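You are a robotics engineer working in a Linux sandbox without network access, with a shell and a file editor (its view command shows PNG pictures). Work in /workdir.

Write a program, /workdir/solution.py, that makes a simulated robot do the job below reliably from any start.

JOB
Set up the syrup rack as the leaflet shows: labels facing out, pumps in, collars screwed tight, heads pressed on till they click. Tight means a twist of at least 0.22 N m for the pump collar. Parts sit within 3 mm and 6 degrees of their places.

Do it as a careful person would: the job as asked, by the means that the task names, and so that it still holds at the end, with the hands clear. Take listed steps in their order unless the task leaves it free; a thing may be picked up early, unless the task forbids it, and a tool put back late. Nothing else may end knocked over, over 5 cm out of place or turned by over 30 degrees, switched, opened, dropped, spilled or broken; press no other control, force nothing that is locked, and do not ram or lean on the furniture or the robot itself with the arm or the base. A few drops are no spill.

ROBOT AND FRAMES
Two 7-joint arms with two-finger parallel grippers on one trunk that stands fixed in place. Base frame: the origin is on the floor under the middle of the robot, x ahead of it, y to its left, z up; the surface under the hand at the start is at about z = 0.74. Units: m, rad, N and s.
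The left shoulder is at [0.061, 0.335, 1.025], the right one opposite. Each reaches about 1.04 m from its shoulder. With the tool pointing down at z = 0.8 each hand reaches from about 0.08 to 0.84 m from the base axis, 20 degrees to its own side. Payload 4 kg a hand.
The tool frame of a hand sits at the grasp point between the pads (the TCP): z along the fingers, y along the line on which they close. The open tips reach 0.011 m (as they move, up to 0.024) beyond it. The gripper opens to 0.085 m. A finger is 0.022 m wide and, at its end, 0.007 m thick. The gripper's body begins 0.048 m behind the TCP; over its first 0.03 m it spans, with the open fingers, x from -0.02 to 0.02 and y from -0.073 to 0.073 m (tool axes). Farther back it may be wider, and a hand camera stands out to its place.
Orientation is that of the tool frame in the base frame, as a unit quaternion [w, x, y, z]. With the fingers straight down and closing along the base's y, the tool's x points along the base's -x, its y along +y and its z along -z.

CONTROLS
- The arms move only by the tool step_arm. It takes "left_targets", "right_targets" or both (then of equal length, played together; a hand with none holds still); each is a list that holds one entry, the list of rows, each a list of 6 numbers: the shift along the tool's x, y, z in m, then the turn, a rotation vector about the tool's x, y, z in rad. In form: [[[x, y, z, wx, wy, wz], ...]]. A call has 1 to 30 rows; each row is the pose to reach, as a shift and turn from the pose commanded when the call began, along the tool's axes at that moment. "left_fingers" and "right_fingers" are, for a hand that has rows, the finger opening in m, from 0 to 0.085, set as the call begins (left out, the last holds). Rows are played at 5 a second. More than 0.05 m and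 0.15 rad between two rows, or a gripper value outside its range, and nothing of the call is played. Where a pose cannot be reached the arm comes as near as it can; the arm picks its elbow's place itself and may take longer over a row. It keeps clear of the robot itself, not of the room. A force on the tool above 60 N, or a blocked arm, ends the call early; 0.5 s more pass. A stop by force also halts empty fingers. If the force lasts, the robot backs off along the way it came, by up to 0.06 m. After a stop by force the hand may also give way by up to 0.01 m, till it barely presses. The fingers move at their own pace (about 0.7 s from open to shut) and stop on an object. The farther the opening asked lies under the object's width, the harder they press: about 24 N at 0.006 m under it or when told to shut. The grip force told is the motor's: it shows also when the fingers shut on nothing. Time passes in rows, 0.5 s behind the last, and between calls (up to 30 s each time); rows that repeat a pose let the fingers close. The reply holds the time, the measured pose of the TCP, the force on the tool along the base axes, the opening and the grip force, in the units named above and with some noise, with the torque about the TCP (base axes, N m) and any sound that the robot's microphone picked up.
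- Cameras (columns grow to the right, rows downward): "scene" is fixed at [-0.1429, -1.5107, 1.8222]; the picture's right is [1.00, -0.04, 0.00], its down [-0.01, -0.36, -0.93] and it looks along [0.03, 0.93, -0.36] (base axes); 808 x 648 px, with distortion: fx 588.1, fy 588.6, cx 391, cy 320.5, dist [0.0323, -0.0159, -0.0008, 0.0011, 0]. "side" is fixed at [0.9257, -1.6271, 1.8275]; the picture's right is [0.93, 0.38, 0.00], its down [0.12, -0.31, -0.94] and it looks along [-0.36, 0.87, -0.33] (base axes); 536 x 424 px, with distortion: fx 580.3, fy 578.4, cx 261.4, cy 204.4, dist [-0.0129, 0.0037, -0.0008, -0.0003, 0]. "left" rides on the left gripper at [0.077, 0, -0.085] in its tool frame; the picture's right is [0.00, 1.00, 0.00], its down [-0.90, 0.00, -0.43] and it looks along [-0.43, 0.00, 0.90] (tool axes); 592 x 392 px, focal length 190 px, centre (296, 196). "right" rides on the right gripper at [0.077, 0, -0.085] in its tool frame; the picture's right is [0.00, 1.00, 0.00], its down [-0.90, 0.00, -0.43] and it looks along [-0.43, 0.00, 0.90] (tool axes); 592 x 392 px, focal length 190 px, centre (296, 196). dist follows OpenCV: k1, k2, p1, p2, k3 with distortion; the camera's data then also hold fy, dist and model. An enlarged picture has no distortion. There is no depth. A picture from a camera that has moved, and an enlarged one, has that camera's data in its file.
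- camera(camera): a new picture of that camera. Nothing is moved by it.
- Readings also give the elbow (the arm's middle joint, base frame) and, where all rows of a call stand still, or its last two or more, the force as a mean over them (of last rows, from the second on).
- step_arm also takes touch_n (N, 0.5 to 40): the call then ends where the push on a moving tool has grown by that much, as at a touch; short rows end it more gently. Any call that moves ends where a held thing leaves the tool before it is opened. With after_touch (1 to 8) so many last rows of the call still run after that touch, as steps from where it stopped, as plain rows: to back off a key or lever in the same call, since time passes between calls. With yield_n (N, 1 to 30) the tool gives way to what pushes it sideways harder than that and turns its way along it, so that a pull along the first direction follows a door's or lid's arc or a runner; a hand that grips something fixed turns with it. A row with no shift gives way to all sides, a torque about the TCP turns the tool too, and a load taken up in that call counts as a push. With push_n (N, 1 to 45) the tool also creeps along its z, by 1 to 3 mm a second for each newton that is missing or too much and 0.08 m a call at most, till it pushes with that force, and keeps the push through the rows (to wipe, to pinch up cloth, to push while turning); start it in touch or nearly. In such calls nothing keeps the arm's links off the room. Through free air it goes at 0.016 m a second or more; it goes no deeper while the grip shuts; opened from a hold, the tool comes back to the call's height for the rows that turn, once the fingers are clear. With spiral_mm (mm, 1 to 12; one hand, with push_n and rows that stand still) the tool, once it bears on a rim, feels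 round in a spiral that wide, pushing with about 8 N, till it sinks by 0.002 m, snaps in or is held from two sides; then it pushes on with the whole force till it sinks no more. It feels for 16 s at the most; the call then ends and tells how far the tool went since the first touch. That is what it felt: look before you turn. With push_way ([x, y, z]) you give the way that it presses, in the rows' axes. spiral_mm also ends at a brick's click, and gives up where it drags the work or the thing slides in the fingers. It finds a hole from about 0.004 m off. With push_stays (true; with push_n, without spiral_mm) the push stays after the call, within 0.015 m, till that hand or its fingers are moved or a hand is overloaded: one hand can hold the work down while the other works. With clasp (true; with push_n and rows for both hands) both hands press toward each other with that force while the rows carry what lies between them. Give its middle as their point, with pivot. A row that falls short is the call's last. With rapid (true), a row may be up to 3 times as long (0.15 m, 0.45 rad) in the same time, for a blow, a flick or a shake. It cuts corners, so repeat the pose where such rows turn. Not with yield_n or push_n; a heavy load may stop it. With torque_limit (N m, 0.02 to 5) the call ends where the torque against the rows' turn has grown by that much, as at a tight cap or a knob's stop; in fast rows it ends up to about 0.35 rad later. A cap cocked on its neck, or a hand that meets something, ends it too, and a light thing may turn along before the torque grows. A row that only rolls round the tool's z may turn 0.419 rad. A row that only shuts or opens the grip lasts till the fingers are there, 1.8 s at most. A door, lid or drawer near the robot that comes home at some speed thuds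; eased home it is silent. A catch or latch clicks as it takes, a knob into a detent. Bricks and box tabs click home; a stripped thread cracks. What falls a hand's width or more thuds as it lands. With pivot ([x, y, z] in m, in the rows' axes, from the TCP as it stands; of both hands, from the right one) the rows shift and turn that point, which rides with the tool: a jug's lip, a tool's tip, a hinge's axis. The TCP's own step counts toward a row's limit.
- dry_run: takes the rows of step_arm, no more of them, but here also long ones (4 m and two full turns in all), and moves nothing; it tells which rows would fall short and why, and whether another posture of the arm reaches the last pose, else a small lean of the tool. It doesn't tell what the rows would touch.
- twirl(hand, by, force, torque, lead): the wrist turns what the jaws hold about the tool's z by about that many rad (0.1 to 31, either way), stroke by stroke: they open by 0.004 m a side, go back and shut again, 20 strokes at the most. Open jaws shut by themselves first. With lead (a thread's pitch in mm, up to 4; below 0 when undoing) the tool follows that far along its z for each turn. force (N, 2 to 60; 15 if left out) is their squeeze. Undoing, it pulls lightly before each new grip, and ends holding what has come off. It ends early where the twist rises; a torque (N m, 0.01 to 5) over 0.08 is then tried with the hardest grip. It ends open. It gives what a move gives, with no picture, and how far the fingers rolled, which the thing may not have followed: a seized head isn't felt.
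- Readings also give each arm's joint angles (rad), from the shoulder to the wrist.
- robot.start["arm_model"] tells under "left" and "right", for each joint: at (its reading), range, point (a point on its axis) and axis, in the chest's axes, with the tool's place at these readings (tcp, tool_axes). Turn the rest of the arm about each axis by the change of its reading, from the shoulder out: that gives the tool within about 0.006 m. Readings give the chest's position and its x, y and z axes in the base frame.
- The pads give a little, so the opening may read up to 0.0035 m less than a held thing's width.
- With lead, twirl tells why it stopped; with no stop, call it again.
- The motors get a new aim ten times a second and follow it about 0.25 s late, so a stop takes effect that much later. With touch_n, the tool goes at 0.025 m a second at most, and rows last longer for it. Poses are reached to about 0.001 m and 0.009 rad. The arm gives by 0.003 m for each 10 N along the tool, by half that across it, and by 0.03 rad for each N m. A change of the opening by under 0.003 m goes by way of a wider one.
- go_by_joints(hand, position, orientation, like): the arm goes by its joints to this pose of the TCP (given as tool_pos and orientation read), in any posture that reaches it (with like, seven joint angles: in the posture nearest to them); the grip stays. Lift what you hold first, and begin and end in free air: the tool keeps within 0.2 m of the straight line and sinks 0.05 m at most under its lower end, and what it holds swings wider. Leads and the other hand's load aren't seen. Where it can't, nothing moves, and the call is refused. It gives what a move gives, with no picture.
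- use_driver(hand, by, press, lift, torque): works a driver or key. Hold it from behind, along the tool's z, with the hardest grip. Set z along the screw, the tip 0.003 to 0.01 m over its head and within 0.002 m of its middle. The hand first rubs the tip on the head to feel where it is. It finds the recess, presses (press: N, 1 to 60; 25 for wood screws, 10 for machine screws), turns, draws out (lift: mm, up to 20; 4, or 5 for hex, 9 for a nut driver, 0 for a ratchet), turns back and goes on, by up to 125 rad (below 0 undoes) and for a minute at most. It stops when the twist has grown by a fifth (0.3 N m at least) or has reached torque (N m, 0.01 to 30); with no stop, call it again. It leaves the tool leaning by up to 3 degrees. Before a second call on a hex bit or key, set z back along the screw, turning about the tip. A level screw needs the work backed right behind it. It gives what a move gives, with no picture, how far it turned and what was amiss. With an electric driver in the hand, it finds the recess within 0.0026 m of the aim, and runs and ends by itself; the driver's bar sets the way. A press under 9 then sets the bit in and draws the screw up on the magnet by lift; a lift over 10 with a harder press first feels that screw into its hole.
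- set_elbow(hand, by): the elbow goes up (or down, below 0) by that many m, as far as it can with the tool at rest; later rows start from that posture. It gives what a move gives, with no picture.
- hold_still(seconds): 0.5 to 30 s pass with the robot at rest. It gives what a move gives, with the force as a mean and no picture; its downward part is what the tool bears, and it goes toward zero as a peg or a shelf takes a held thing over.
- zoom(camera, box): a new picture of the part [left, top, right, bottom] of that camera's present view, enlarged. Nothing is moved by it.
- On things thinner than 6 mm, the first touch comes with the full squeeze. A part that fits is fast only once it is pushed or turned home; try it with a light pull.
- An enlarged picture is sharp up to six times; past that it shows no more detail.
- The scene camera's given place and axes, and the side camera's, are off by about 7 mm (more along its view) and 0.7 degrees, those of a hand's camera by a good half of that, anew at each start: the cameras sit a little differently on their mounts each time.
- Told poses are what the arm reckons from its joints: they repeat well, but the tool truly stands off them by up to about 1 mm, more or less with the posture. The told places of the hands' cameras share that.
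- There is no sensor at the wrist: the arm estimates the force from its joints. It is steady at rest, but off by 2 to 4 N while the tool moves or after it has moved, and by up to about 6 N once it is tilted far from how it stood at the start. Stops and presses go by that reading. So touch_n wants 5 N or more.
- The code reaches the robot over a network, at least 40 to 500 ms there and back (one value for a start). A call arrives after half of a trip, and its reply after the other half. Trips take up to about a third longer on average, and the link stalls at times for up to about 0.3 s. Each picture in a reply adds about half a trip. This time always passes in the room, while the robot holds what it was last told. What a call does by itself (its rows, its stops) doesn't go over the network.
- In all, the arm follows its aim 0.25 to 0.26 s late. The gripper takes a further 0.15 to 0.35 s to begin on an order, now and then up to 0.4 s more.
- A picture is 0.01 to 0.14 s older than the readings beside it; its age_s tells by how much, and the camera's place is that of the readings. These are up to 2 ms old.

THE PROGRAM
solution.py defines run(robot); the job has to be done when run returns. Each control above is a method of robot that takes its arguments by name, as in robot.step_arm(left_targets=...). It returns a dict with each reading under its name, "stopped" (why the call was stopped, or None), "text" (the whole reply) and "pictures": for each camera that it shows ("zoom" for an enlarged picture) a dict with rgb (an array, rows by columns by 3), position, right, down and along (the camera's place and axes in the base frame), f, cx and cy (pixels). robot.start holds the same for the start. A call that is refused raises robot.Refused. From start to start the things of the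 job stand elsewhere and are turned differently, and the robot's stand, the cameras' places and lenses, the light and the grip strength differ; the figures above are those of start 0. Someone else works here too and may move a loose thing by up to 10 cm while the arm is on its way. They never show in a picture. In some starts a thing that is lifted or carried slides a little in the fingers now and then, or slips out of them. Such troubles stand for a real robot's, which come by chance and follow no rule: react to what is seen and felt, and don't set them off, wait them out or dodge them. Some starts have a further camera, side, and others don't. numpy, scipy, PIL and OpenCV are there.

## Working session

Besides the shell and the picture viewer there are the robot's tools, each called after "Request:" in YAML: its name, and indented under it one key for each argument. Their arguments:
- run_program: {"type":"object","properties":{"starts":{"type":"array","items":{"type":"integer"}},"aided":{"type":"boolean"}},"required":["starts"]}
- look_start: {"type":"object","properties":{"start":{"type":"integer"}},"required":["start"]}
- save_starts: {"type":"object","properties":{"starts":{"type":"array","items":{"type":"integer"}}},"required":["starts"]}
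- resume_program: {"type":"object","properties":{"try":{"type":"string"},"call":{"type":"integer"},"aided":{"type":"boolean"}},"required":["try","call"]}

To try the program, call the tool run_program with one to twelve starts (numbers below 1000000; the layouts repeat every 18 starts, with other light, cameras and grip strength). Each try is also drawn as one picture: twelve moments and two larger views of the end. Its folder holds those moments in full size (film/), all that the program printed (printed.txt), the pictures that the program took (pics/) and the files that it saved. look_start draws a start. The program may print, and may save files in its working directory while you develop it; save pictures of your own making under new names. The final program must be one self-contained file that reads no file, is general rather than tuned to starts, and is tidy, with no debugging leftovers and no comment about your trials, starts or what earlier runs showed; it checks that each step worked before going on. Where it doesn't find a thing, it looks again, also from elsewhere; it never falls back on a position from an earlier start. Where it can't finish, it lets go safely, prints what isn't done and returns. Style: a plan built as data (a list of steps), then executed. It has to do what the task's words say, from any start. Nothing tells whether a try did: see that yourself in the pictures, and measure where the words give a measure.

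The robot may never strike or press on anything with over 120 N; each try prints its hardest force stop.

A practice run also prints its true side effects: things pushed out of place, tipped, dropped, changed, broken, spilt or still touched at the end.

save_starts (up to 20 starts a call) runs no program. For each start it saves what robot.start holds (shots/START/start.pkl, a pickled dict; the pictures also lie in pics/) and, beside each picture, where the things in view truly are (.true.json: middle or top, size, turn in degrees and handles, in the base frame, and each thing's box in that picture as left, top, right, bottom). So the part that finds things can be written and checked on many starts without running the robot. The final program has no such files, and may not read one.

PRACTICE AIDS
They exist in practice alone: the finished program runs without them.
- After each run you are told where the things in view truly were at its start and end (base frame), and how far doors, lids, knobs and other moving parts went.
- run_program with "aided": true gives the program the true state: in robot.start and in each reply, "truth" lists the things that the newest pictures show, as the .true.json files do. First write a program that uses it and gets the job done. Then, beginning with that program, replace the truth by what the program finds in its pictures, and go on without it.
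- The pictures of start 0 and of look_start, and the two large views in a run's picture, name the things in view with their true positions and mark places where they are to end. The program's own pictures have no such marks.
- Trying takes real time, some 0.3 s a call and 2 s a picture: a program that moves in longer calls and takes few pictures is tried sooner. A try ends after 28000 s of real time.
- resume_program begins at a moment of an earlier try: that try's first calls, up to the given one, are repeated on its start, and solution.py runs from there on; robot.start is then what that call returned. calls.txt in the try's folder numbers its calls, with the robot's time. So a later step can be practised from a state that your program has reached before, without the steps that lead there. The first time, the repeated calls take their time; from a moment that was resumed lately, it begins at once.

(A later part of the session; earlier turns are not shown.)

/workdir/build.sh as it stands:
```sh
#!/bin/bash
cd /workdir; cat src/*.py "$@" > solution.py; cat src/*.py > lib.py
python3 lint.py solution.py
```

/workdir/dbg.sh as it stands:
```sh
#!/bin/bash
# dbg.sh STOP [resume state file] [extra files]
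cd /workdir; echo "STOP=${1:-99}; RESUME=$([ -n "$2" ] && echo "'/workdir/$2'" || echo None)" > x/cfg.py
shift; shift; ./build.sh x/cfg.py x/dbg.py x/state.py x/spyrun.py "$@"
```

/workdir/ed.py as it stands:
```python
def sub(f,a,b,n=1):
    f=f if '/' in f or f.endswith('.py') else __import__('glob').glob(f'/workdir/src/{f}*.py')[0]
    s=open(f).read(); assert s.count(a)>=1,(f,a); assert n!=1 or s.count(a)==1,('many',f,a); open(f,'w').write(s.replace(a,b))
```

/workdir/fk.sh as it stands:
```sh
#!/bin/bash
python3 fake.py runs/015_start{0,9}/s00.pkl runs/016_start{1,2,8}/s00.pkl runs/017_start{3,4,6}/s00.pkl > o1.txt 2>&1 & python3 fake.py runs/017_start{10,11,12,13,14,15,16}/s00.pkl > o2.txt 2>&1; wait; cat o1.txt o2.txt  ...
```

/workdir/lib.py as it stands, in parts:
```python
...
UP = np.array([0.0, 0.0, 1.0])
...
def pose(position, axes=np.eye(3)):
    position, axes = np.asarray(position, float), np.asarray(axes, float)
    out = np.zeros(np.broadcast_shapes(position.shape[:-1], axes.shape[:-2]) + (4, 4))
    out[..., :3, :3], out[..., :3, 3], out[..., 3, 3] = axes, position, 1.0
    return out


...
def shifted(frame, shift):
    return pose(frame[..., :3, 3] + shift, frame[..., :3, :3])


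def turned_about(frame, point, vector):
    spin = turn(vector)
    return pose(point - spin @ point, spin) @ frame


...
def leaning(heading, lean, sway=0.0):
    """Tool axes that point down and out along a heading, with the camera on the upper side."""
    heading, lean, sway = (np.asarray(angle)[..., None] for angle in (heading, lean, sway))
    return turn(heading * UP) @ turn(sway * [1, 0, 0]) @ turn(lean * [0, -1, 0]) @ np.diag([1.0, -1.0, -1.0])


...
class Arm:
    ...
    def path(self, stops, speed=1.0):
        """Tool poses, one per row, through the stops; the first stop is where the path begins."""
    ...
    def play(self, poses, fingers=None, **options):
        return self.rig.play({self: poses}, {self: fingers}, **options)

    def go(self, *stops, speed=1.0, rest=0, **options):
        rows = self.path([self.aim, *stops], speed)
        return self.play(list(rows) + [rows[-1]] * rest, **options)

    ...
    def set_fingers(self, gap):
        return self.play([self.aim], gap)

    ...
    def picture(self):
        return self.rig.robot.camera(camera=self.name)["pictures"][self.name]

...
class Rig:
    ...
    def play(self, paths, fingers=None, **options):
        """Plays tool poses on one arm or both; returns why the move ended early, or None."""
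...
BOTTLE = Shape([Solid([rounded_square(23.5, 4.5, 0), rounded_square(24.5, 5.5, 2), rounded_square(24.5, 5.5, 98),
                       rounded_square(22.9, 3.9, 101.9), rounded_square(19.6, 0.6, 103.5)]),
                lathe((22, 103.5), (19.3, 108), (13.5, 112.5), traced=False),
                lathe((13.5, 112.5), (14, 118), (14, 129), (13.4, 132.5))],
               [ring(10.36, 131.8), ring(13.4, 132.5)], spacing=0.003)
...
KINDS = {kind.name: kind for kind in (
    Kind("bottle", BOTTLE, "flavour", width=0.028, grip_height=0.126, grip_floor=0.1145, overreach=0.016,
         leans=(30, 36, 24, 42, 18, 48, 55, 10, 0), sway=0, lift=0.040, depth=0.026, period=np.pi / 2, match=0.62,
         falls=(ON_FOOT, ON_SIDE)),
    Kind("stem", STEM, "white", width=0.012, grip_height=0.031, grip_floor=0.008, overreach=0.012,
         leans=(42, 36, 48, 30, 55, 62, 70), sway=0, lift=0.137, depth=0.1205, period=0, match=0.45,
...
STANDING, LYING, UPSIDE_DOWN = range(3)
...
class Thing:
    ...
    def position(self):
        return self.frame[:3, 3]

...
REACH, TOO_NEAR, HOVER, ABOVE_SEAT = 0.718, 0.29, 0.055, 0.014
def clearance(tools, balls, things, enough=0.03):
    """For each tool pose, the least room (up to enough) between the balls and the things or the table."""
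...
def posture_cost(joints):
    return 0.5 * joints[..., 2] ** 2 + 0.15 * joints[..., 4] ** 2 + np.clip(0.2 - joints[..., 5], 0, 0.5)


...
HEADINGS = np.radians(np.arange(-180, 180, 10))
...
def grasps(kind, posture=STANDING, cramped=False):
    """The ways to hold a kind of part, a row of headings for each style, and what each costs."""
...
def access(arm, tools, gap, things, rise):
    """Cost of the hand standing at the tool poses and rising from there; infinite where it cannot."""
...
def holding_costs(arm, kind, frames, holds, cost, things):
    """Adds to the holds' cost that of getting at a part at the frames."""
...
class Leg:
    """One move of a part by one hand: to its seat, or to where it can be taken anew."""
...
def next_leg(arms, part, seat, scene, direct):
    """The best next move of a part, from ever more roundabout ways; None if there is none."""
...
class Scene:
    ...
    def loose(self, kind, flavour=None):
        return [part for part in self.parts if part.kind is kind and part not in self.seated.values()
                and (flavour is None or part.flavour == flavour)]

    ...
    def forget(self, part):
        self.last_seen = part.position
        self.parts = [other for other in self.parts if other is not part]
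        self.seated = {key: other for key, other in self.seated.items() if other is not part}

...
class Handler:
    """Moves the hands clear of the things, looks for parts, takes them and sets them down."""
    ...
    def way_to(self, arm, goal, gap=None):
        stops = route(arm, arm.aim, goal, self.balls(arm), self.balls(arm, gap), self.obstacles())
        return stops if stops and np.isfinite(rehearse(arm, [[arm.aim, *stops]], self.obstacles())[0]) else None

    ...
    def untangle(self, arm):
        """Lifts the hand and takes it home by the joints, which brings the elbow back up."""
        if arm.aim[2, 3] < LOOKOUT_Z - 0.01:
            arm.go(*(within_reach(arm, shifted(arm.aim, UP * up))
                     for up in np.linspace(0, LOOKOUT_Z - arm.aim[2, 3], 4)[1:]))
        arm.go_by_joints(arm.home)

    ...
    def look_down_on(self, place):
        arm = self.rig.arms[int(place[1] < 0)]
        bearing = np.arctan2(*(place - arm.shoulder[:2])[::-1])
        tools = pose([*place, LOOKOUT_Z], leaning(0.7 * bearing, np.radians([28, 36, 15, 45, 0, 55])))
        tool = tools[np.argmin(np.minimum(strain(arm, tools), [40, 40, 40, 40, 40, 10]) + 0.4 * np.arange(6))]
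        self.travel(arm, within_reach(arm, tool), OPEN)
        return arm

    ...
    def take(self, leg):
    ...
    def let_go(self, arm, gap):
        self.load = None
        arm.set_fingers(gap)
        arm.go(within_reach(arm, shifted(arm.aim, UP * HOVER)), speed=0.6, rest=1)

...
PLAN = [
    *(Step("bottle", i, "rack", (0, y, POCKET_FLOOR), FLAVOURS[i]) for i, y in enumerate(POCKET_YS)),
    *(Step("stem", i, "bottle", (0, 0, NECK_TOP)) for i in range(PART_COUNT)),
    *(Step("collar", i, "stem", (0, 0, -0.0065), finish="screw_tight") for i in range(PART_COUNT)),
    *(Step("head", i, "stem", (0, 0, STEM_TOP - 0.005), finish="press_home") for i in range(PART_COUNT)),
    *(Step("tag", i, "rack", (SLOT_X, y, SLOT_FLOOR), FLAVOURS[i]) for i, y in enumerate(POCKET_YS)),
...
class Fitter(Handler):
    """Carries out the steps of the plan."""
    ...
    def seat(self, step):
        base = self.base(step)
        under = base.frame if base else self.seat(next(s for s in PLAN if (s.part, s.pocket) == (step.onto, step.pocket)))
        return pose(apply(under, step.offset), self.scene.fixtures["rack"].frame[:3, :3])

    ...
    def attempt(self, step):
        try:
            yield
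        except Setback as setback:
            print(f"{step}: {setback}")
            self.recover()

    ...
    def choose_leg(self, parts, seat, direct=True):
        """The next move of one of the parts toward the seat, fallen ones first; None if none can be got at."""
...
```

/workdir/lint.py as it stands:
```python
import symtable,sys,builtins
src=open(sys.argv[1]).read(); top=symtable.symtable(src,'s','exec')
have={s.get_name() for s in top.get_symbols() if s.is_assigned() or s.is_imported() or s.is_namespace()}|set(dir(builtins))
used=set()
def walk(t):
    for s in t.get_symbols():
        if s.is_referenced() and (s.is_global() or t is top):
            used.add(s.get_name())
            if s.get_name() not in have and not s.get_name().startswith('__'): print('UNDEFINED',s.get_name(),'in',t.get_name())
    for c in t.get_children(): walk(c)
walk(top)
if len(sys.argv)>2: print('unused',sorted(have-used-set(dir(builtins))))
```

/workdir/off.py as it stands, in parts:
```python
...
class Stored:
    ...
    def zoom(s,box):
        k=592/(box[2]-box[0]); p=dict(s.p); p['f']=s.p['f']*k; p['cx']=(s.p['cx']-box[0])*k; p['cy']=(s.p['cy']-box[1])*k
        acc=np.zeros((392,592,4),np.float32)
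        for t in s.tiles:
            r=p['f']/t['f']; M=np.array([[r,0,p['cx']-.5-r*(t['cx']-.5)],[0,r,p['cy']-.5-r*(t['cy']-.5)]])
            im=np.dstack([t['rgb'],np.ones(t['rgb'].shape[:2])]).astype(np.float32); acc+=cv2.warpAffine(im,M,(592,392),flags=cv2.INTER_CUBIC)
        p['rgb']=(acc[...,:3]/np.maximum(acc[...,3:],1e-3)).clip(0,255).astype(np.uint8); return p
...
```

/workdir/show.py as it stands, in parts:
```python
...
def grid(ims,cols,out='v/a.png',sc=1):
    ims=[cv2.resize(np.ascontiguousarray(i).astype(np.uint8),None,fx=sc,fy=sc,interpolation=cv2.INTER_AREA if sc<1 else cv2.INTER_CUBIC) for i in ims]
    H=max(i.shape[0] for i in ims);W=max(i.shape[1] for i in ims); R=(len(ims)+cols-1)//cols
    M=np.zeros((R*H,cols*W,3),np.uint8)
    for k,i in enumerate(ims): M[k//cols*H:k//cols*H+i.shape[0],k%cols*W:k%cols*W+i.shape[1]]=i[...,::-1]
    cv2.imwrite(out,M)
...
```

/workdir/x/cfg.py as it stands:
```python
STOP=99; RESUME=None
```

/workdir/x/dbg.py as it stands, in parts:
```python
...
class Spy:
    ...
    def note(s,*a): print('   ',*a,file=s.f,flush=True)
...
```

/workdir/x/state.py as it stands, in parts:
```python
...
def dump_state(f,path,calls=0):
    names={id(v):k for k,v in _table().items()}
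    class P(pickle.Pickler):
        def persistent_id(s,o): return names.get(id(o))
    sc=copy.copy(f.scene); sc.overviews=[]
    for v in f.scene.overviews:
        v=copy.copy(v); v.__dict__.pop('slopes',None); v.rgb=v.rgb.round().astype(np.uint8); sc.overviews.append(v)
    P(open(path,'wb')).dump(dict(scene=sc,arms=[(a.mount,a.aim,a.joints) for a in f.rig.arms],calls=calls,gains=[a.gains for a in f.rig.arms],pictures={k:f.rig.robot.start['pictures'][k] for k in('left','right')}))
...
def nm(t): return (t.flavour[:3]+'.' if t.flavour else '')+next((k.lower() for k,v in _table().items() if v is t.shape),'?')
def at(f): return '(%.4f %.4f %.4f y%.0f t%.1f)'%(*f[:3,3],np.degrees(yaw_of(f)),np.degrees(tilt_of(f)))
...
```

```bash
cd /workdir && cat > t.py <<'E'
from ed import sub
sub('55','''    heading, lean, sway = (grid.ravel() for grid in np.meshgrid(HEADINGS[::2], [0.2, 0.4, 0.6, 0.8], [-0.4, -0.2, 0.2, 0.4]))
    tools = pose(np.zeros(3), leaning(heading, lean, sway))
''','''    angles = np.meshgrid(HEADINGS, np.arange(0.1, 1.1, 0.12), [-0.6, -0.35, -0.18, 0.18, 0.35, 0.6])
    tools = pose(np.zeros(3), leaning(*(grid.ravel() for grid in angles)))
''')
sub('55','''        near = tools[np.isfinite(access(arm, tools, 0.0, things, 0))]
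''','''        near = tools[np.argsort(access(arm, tools, 0.0, things, 0))[:30]]
''')
sub('55','yield Leg(5 + costs[spot','yield Leg(5 + 4 * cramped + costs[spot')
sub('55','''    onward -= 100 * clearance(pose(part.grip + ways[:, -1]), np.array([[0, 0, 0.08, 0.001]]), things, 0.08)
''','''    onward += 8 - 100 * clearance(pose(part.grip + ways[:, -1]), np.array([[0, 0, 0.08, 0.001]]), things, 0.08)
''')
sub('80','''                shut_in = [part for part in scene.loose(kind) if all(holding_costs(
                    arm, kind, part.frame, grasps(kind, part.posture, cramped)[0], 0.0, later).min() > 5
                    for cramped in (False, True) for arm in self.rig.arms)]''','''                shut_in = [part for part in scene.loose(kind) if all(
                    holding_costs(arm, kind, part.frame, *grasps(kind, part.posture, cramped), later).min() == np.inf
                    for cramped in (False, True) for arm in self.rig.arms)]''')
sub('80','''        for worst_posture in (1.0, 0.1) if parts else ():
            for arm in self.rig.arms:
                if posture_cost(arm.joints) > worst_posture:
                    self.untangle(arm)
            legs = [next_leg(self.rig.arms, part, seat, self.scene, direct) for part in parts]
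            if any(legs):
                return min(filter(None, legs), key=lambda leg: leg.cost - 15 * (leg.part.posture != STANDING))
        return None
''','''        best = None
        for worst_posture in (0.8, 0.1) if parts else ():
            for arm in self.rig.arms:
                if posture_cost(arm.joints) > worst_posture:
                    self.untangle(arm)
            legs = filter(None, [next_leg(self.rig.arms, part, seat, self.scene, direct) for part in parts])
            best = min(legs, key=lambda leg: leg.cost - 15 * (leg.part.posture != STANDING), default=None)
            if best and best.cost < 9:
                break
        return best
''')
E
python3 t.py && ./build.sh && ./fk.sh 2>&1 | grep -v "bottle . cost 6\|NOTKEPT" | tail -60
```

```text
== start0 t=874 calls=411 cpu=5
   collar l cost 8.6 lean 44 take -60 put -60  
== start9 t=970 calls=438 cpu=16
   collar r cost 24.2 lean 6 take 23 put 23 sway 34 DRAG(0.782 -0.253 y-0)(0.765 -0.212 y-0) 
   ROOM-8.0 
   ROOM-9.0 x2
   collar r cost 16.9 lean 8 take -70 put 0 sway 0 STAGE(0.765 -0.212 y-0)(0.620 0.110 y70) 
   head r cost 19.3 lean 52 take 41 put 31 sway 17 STAGE(0.663 -0.055 y80)(0.600 0.230 y70) 
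   ROOM-0.4 
== start1 t=916 calls=422 cpu=11
   head r cost 12.3 lean 8 take 36 put 82 sway 17 STAGE(0.836 -0.300 y-116)(0.460 -0.010 y-70) 
== start2 t=893 calls=410 cpu=5
== start8 t=887 calls=403 cpu=5
== start3 t=938 calls=437 cpu=12
   head l cost 7.1 lean 24 take -24 put -90 sway -0 STAGE(0.551 -0.283 y166)(0.440 -0.010 y100) 
   head r cost 14.5 lean 12 take 16 put 38 sway -10 STAGE(0.810 -0.206 y-12)(0.620 0.110 y10) 
== start4 t=925 calls=421 cpu=7
   head r cost 7.9 lean 24 take -15 put 70 sway -0 STAGE(0.572 -0.313 y-175)(0.520 -0.190 y-90) 
== start6 t=940 calls=431 cpu=13
   head l cost 6.8 lean 24 take -14 put -80 sway -0 STAGE(0.566 -0.031 y146)(0.500 -0.030 y80) 
   head r cost 12.6 lean 20 take -14 put 94 sway -17 STAGE(0.865 -0.137 y142)(0.440 -0.070 y-110) 
== start10 t=878 calls=399 cpu=5
== start11 t=856 calls=398 cpu=5
== start12 t=938 calls=422 cpu=7
   head r cost 7.2 lean 24 take 17 put 100 sway -0 STAGE(0.828 -0.251 y-173)(0.400 0.010 y-90) 
== start13 t=891 calls=409 cpu=5
== start14 t=887 calls=407 cpu=7
== start15 t=889 calls=407 cpu=7
   head r cost 10.3 lean 18 take 63 put 110 sway -0 STAGE(0.788 -0.213 y-147)(0.400 0.070 y-100) 
== start16 t=872 calls=404 cpu=5
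```

```bash
cd /workdir
cat > x/drops.py <<'E'
_fm=Handler.find_missing
def carry_drop(f,step):
    i=PLAN.index(step); rng=np.random.default_rng(int(abs(f.rig.arms[0].mount[0])*1e8)+i); spy=f.rig.robot; sc=f.scene
    if i==3: return False
    if i in(0,1,2,4,5,8,12,16):
        sc.last_seen=None; return _carry_plain(f,step)
    for step in [step]+[PLAN[3]]*(i==19):
      for _ in range(3):
        with f.attempt(step):
            sc.last_seen=None; kind=KINDS[step.part]; leg=f.choose_leg(sc.loose(kind,step.flavour),f.seat(step))
            if leg is None: break
            if leg.act!='seat': getattr(f,leg.act)(leg); continue
            f.take(leg); a=leg.arm
            stops=f.way_to(a,shifted(leg.target@leg.hold,UP*(kind.depth+ABOVE_SEAT)-[.03,0,0])) or [shifted(a.aim,UP*.05)]
            rows=a.path([a.aim,*stops],.8); k=int(rng.uniform(.25,1)*max(len(rows)-3,1))
            if k: a.play(rows[:k])
            if kind.shape is BOTTLE or i in(10,14,18):
                g=turned_about(shifted(a.aim,UP*.02),a.aim[:3,3],a.aim[:3,1]*-.6); a.go(g); a.set_fingers(kind.width+.02)
            else: a.play(rows[k:k+4],kind.width+.02)
            spy.note('DROP',nm(leg.part),at(a.tool)); f.let_go(a,None); leg.part.frame=a.tool; sc.forget(leg.part); break
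    if i==19:
        rack=sc.fixtures['rack'].position[:2]
        for j,d in enumerate([(-.2,.2),(-.25,0.),(-.18,-.2)]):
            with suppress(Setback):
                a=f.look_down_on(rack+d); whole=a.picture()
                tiles=[spy.r.zoom(camera=a.name,box=[x,y,x+222,y+147])['pictures']['zoom'] for y in(0,122,245) for x in(0,185,370)]; spy.n+=9
                pickle.dump((whole,tiles,a.mount,a.gap,a.gains,spy.truth),open(f'L{j}.pkl','wb'))
        dump_state(f,'end00.pkl',spy.n); spy.note('END call',spy.n); raise KeyboardInterrupt
    return False
_carry_plain=Fitter.carry_out; Fitter.carry_out=carry_drop
_p=print
def print(*a,**k):
    if k: _p(*a,**k)
E
./dbg.sh 99 "" x/drops.py
```

```text
(no output)
```

Request:
run_program:
  starts: [27,19,21,24,35,23]
  aided: true

```text
start 27: the program ran to its end; ended at 874 s after 531 calls; force stops 0; side effects: sy collar1 on the floor; picture: runs/018_start27/film.png
truly, at the start (base frame, m): caramel bottle middle [0.642, 0.359, 0.806], turned 164.0 degrees; pump stem middle [0.66, -0.265, 0.83], turned -90.0 degrees; caramel tag middle [0.535, -0.009, 0.763], turned -90.0 degrees; banana bottle middle [0.739, 0.436, 0.806], turned -121.0 degrees; pump stem middle [0.66, -0.325, 0.83], turned -90.0 degrees; banana tag middle [0.535, 0.147, 0.763], turned -90.0 degrees; cherry bottle middle [0.723, 0.276, 0.806], turned 47.0 degrees; pump stem middle [0.73, -0.265, 0.83], turned -90.0 degrees; cherry tag middle [0.535, -0.087, 0.763], turned -90.0 degrees; mint bottle middle [0.482, 0.241, 0.806], turned 174.0 degrees; pump stem middle [0.73, -0.325, 0.83], turned -90.0 degrees; mint tag middle [0.535, 0.069, 0.763], turned -90.0 degrees; pump collar middle [0.814, 0.314, 0.749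], turned 52.0 degrees; pump head middle [0.662, -0.071, 0.752], turned -10.0 degrees; pump collar middle [0.433, -0.022, 0.749], turned -24.0 degrees; pump head middle [0.628, 0.013, 0.752], turned 163.0 degrees
truly, at the end (base frame, m): caramel bottle middle [0.758, 0.135, 0.812], turned -91.0 degrees; pump stem middle [0.757, 0.136, 0.841], turned -92.0 degrees; caramel tag middle [0.712, 0.134, 0.777], turned -89.0 degrees; banana bottle middle [0.758, 0.045, 0.812], turned -90.0 degrees; pump stem middle [0.69, -0.201, 0.752], turned 82.0 degrees; banana tag middle [0.609, 0.102, 0.743], turned -92.0 degrees; cherry bottle middle [0.757, -0.045, 0.813], turned -90.0 degrees; pump stem middle [0.651, -0.014, 0.75], turned -16.0 degrees; cherry tag middle [0.639, -0.1, 0.747], turned -43.0 degrees; mint bottle middle [0.606, 0.102, 0.771], turned 131.0 degrees; pump stem middle [0.758, 0.045, 0.841], turned -90.0 degrees; mint tag middle [0.651, -0.131, 0.748], turned -107.0 degrees; pump collar middle [0.758, 0.135, 0.875], turned 26.0 degrees; pump head middle [0.661, -0.062, 0.752], turned 2.0 degrees; pump collar middle [0.257, 0.009, 0.019], turned -146.0 degrees; pump head middle [0.622, 0.014, 0.752], turned 161.0 degrees

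start 19: the program ran to its end; ended at 841 s after 562 calls; force stops 0; side effects: none; picture: runs/018_start19/film.png
truly, at the start (base frame, m): caramel bottle middle [0.698, 0.345, 0.806], turned 13.0 degrees; pump stem middle [0.66, -0.215, 0.83], turned -90.0 degrees; caramel tag middle [0.535, 0.041, 0.763], turned -90.0 degrees; banana bottle middle [0.553, 0.454, 0.806], turned -39.0 degrees; pump stem middle [0.66, -0.275, 0.83], turned -90.0 degrees; banana tag middle [0.535, 0.197, 0.763], turned -90.0 degrees; cherry bottle middle [0.695, 0.442, 0.806], turned -47.0 degrees; pump stem middle [0.73, -0.215, 0.83], turned -90.0 degrees; cherry tag middle [0.535, -0.037, 0.763], turned -90.0 degrees; mint bottle middle [0.444, 0.083, 0.806], turned -165.0 degrees; pump stem middle [0.73, -0.275, 0.83], turned -90.0 degrees; mint tag middle [0.535, 0.119, 0.763], turned -90.0 degrees; pump collar middle [0.58, 0.28, 0.749], turned 102.0 degrees; pump head middle [0.598, 0.149, 0.752], turned -179.0 degrees; pump collar middle [0.592, -0.092, 0.749], turned 173.0 degrees; pump head middle [0.843, -0.291, 0.752], turned 154.0 degrees
truly, at the end (base frame, m): caramel bottle middle [0.758, 0.185, 0.812], turned -90.0 degrees; pump stem middle [0.759, 0.185, 0.841], turned -90.0 degrees; caramel tag middle [0.635, 0.382, 0.743], turned -38.0 degrees; banana bottle middle [0.758, 0.095, 0.812], turned -90.0 degrees; pump stem middle [0.645, -0.025, 0.75], turned 5.0 degrees; banana tag middle [0.621, 0.129, 0.743], turned -90.0 degrees; cherry bottle middle [0.759, 0.005, 0.812], turned -90.0 degrees; pump stem middle [0.759, 0.094, 0.841], turned -80.0 degrees; cherry tag middle [0.614, -0.044, 0.743], turned -122.0 degrees; mint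 bottle middle [0.627, 0.094, 0.776], turned -148.0 degrees; pump stem middle [0.755, -0.105, 0.778], turned -15.0 degrees; mint tag middle [0.656, -0.171, 0.745], turned 160.0 degrees; pump collar middle [0.565, 0.171, 0.755], turned 69.0 degrees; pump head middle [0.744, 0.185, 0.925], turned -90.0 degrees; pump collar middle [0.662, -0.048, 0.755], turned 133.0 degrees; pump head middle [0.851, -0.297, 0.752], turned 159.0 degrees

start 21: the program ran to its end; ended at 1109 s after 612 calls; force stops 0; side effects: sy tag2 is still touched; picture: runs/018_start21/film.png
truly, at the start (base frame, m): caramel bottle middle [0.598, 0.271, 0.806], turned -148.0 degrees; pump stem middle [0.66, -0.215, 0.83], turned -90.0 degrees; caramel tag middle [0.535, 0.041, 0.763], turned -90.0 degrees; banana bottle middle [0.954, 0.352, 0.806], turned -61.0 degrees; pump stem middle [0.66, -0.275, 0.83], turned -90.0 degrees; banana tag middle [0.535, 0.197, 0.763], turned -90.0 degrees; cherry bottle middle [0.717, 0.461, 0.806], turned 126.0 degrees; pump stem middle [0.73, -0.215, 0.83], turned -90.0 degrees; cherry tag middle [0.535, -0.037, 0.763], turned -90.0 degrees; mint bottle middle [0.649, 0.162, 0.806], turned -111.0 degrees; pump stem middle [0.73, -0.275, 0.83], turned -90.0 degrees; mint tag middle [0.535, 0.119, 0.763], turned -90.0 degrees; pump collar middle [0.747, 0.307, 0.749], turned 130.0 degrees; pump head middle [0.566, -0.284, 0.752], turned 81.0 degrees; pump collar middle [0.586, 0.384, 0.749], turned 126.0 degrees; pump head middle [0.445, 0.002, 0.752], turned 176.0 degrees
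truly, at the end (base frame, m): caramel bottle middle [0.758, 0.185, 0.812], turned -91.0 degrees; pump stem middle [0.818, 0.139, 0.75], turned 1.0 degrees; caramel tag middle [0.539, 0.042, 0.763], turned -90.0 degrees; banana bottle middle [0.759, 0.094, 0.812], turned -90.0 degrees; pump stem middle [0.712, -0.089, 0.783], turned -166.0 degrees; banana tag middle [0.535, 0.198, 0.763], turned -90.0 degrees; cherry bottle middle [0.593, -0.057, 0.765], turned 173.0 degrees; pump stem middle [0.758, 0.095, 0.841], turned -90.0 degrees; cherry tag middle [0.068, 0.06, 0.099], turned 7.0 degrees; mint bottle middle [0.627, 0.263, 0.765], turned 92.0 degrees; pump stem middle [0.758, 0.185, 0.841], turned -92.0 degrees; mint tag middle [0.659, 0.066, 0.743], turned -100.0 degrees; pump collar middle [0.758, 0.185, 0.875], turned 107.0 degrees; pump head middle [0.662, -0.026, 0.762], turned -165.0 degrees; pump collar middle [0.568, 0.228, 0.749], turned -139.0 degrees; pump head middle [0.344, 0.025, 0.751], turned 155.0 degrees

start 24: the program ran to its end; ended at 624 s after 468 calls; force stops 0; side effects: none; picture: runs/018_start24/film.png
truly, at the start (base frame, m): caramel bottle middle [0.585, 0.409, 0.806], turned -175.0 degrees; pump stem middle [0.66, -0.115, 0.83], turned -90.0 degrees; caramel tag middle [0.535, 0.141, 0.763], turned -90.0 degrees; banana bottle middle [0.702, 0.455, 0.806], turned -53.0 degrees; pump stem middle [0.66, -0.175, 0.83], turned -90.0 degrees; banana tag middle [0.535, 0.297, 0.763], turned -90.0 degrees; cherry bottle middle [0.423, 0.257, 0.806], turned 88.0 degrees; pump stem middle [0.73, -0.115, 0.83], turned -90.0 degrees; cherry tag middle [0.535, 0.063, 0.763], turned -90.0 degrees; mint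 bottle middle [0.821, 0.52, 0.806], turned 110.0 degrees; pump stem middle [0.73, -0.175, 0.83], turned -90.0 degrees; mint tag middle [0.535, 0.219, 0.763], turned -90.0 degrees; pump collar middle [0.791, 0.397, 0.749], turned -134.0 degrees; pump head middle [0.578, -0.039, 0.752], turned 58.0 degrees; pump collar middle [0.49, -0.047, 0.749], turned -39.0 degrees; pump head middle [0.878, -0.146, 0.752], turned 51.0 degrees
truly, at the end (base frame, m): caramel bottle middle [0.758, 0.285, 0.812], turned -91.0 degrees; pump stem middle [0.743, 0.036, 0.779], turned -117.0 degrees; caramel tag middle [0.698, 0.285, 0.781], turned -90.0 degrees; banana bottle middle [0.758, 0.194, 0.812], turned -90.0 degrees; pump stem middle [0.738, -0.079, 0.75], turned 108.0 degrees; banana tag middle [0.635, 0.242, 0.749], turned -106.0 degrees; cherry bottle middle [0.758, 0.105, 0.812], turned -89.0 degrees; pump stem middle [0.757, 0.285, 0.841], turned -92.0 degrees; cherry tag middle [0.522, 0.066, 0.755], turned -124.0 degrees; mint bottle middle [0.37, 0.079, 0.765], turned -124.0 degrees; pump stem middle [0.758, 0.195, 0.841], turned -90.0 degrees; mint tag middle [0.618, 0.08, 0.759], turned -91.0 degrees; pump collar middle [0.758, 0.285, 0.875], turned -149.0 degrees; pump head middle [0.585, 0.055, 0.752], turned -94.0 degrees; pump collar middle [0.421, -0.018, 0.749], turned -148.0 degrees; pump head middle [0.758, -0.061, 0.759], turned 15.0 degrees

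start 35: the program ran to its end; ended at 617 s after 458 calls; force stops 0; side effects: none; picture: runs/018_start35/film.png
truly, at the start (base frame, m): caramel bottle middle [0.64, 0.303, 0.806], turned -46.0 degrees; pump stem middle [0.61, -0.215, 0.83], turned -90.0 degrees; caramel tag middle [0.485, 0.041, 0.763], turned -90.0 degrees; banana bottle middle [0.386, 0.405, 0.806], turned -18.0 degrees; pump stem middle [0.61, -0.275, 0.83], turned -90.0 degrees; banana tag middle [0.485, 0.197, 0.763], turned -90.0 degrees; cherry bottle middle [0.805, 0.383, 0.806], turned -167.0 degrees; pump stem middle [0.68, -0.215, 0.83], turned -90.0 degrees; cherry tag middle [0.485, -0.037, 0.763], turned -90.0 degrees; mint bottle middle [0.483, 0.461, 0.806], turned -76.0 degrees; pump stem middle [0.68, -0.275, 0.83], turned -90.0 degrees; mint tag middle [0.485, 0.119, 0.763], turned -90.0 degrees; pump collar middle [0.566, 0.204, 0.749], turned -116.0 degrees; pump head middle [0.494, -0.353, 0.752], turned -91.0 degrees; pump collar middle [0.402, -0.028, 0.749], turned -104.0 degrees; pump head middle [0.56, -0.051, 0.752], turned 13.0 degrees
truly, at the end (base frame, m): caramel bottle middle [0.708, 0.185, 0.812], turned -90.0 degrees; pump stem middle [0.708, 0.186, 0.841], turned -90.0 degrees; caramel tag middle [0.648, 0.185, 0.781], turned -90.0 degrees; banana bottle middle [0.709, 0.096, 0.812], turned -90.0 degrees; pump stem middle [0.578, -0.048, 0.75], turned -33.0 degrees; banana tag middle [0.546, 0.146, 0.743], turned -75.0 degrees; cherry bottle middle [0.709, 0.005, 0.813], turned -90.0 degrees; pump stem middle [0.709, 0.095, 0.841], turned -81.0 degrees; cherry tag middle [0.555, -0.031, 0.743], turned -138.0 degrees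; mint bottle middle [0.569, 0.48, 0.765], turned -77.0 degrees; pump stem middle [0.714, -0.103, 0.778], turned 11.0 degrees; mint tag middle [0.525, -0.002, 0.756], turned -127.0 degrees; pump collar middle [0.594, 0.142, 0.749], turned 91.0 degrees; pump head middle [0.625, -0.244, 0.755], turned 44.0 degrees; pump collar middle [0.569, -0.175, 0.749], turned -82.0 degrees; pump head middle [0.574, 0.033, 0.752], turned 106.0 degrees

start 23: the program ran to its end; ended at 684 s after 425 calls; force stops 0; side effects: none; picture: runs/018_start23/film.png
truly, at the start (base frame, m): caramel bottle middle [0.683, 0.403, 0.806], turned 43.0 degrees; pump stem middle [0.61, -0.215, 0.83], turned -90.0 degrees; caramel tag middle [0.485, 0.041, 0.763], turned -90.0 degrees; banana bottle middle [0.462, 0.46, 0.806], turned -47.0 degrees; pump stem middle [0.61, -0.275, 0.83], turned -90.0 degrees; banana tag middle [0.485, 0.197, 0.763], turned -90.0 degrees; cherry bottle middle [0.508, 0.36, 0.806], turned 27.0 degrees; pump stem middle [0.68, -0.215, 0.83], turned -90.0 degrees; cherry tag middle [0.485, -0.037, 0.763], turned -90.0 degrees; mint bottle middle [0.754, 0.314, 0.806], turned -25.0 degrees; pump stem middle [0.68, -0.275, 0.83], turned -90.0 degrees; mint tag middle [0.485, 0.119, 0.763], turned -90.0 degrees; pump collar middle [0.409, 0.187, 0.749], turned 81.0 degrees; pump head middle [0.564, 0.025, 0.752], turned 178.0 degrees; pump collar middle [0.537, 0.12, 0.749], turned -157.0 degrees; pump head middle [0.427, 0.117, 0.752], turned -7.0 degrees
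truly, at the end (base frame, m): caramel bottle middle [0.708, 0.185, 0.812], turned -89.0 degrees; pump stem middle [0.707, 0.186, 0.841], turned -89.0 degrees; caramel tag middle [0.648, 0.185, 0.781], turned -90.0 degrees; banana bottle middle [0.708, 0.095, 0.812], turned -90.0 degrees; pump stem middle [0.607, -0.201, 0.752], turned 10.0 degrees; banana tag middle [0.539, 0.17, 0.743], turned -97.0 degrees; cherry bottle middle [0.708, 0.006, 0.813], turned -90.0 degrees; pump stem middle [0.709, 0.095, 0.841], turned -80.0 degrees; cherry tag middle [0.553, -0.037, 0.743], turned -85.0 degrees; mint bottle middle [0.753, 0.359, 0.765], turned 67.0 degrees; pump stem middle [0.68, -0.208, 0.874], turned -131.0 degrees; mint tag middle [0.579, 0.023, 0.743], turned -122.0 degrees; pump collar middle [0.54, 0.096, 0.749], turned -108.0 degrees; pump head middle [0.693, 0.185, 0.925], turned -89.0 degrees; pump collar middle [0.598, -0.019, 0.749], turned 141.0 degrees; pump head middle [0.526, 0.028, 0.751], turned -91.0 degrees
```

```bash
cd /workdir && ls && wc -l src/*.py x/*.py
```

```text
all.txt
ba.py
base.py
box.py
box2.py
build.sh
col.py
dbg.sh
dump.py
ed.py
fake.py
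fk.sh
g0.py
g1.py
grip.pkl
iktest.py
lab.npy
lab.py
lg.sh
lib.py
libx.py
lint.py
mont.py
moved.py
o1.txt
o2.txt
off.py
pics
plot.py
runs
sh2.py
shots
show.py
slides.py
solution.py
src
src_ctx3
start0
states.txt
summ.py
t.py
t1.py
top0.py
v
x
    96 src/00_head.py
   196 src/10_arm.py
   128 src/20_vision.py
   211 src/30_shapes.py
   113 src/35_parts.py
   130 src/40_find.py
   116 src/50_plan.py
   235 src/55_legs.py
   155 src/60_scene.py
   271 src/70_hands.py
   246 src/80_job.py
     1 x/cfg.py
    23 x/dbg.py
    33 x/drops.py
    21 x/e1.py
    15 x/e2.py
    23 x/e3.py
    26 x/e4.py
    18 x/e5.py
    16 x/e6.py
    25 x/slipdata.py
    33 x/spyrun.py
    25 x/state.py
  2156 total
```

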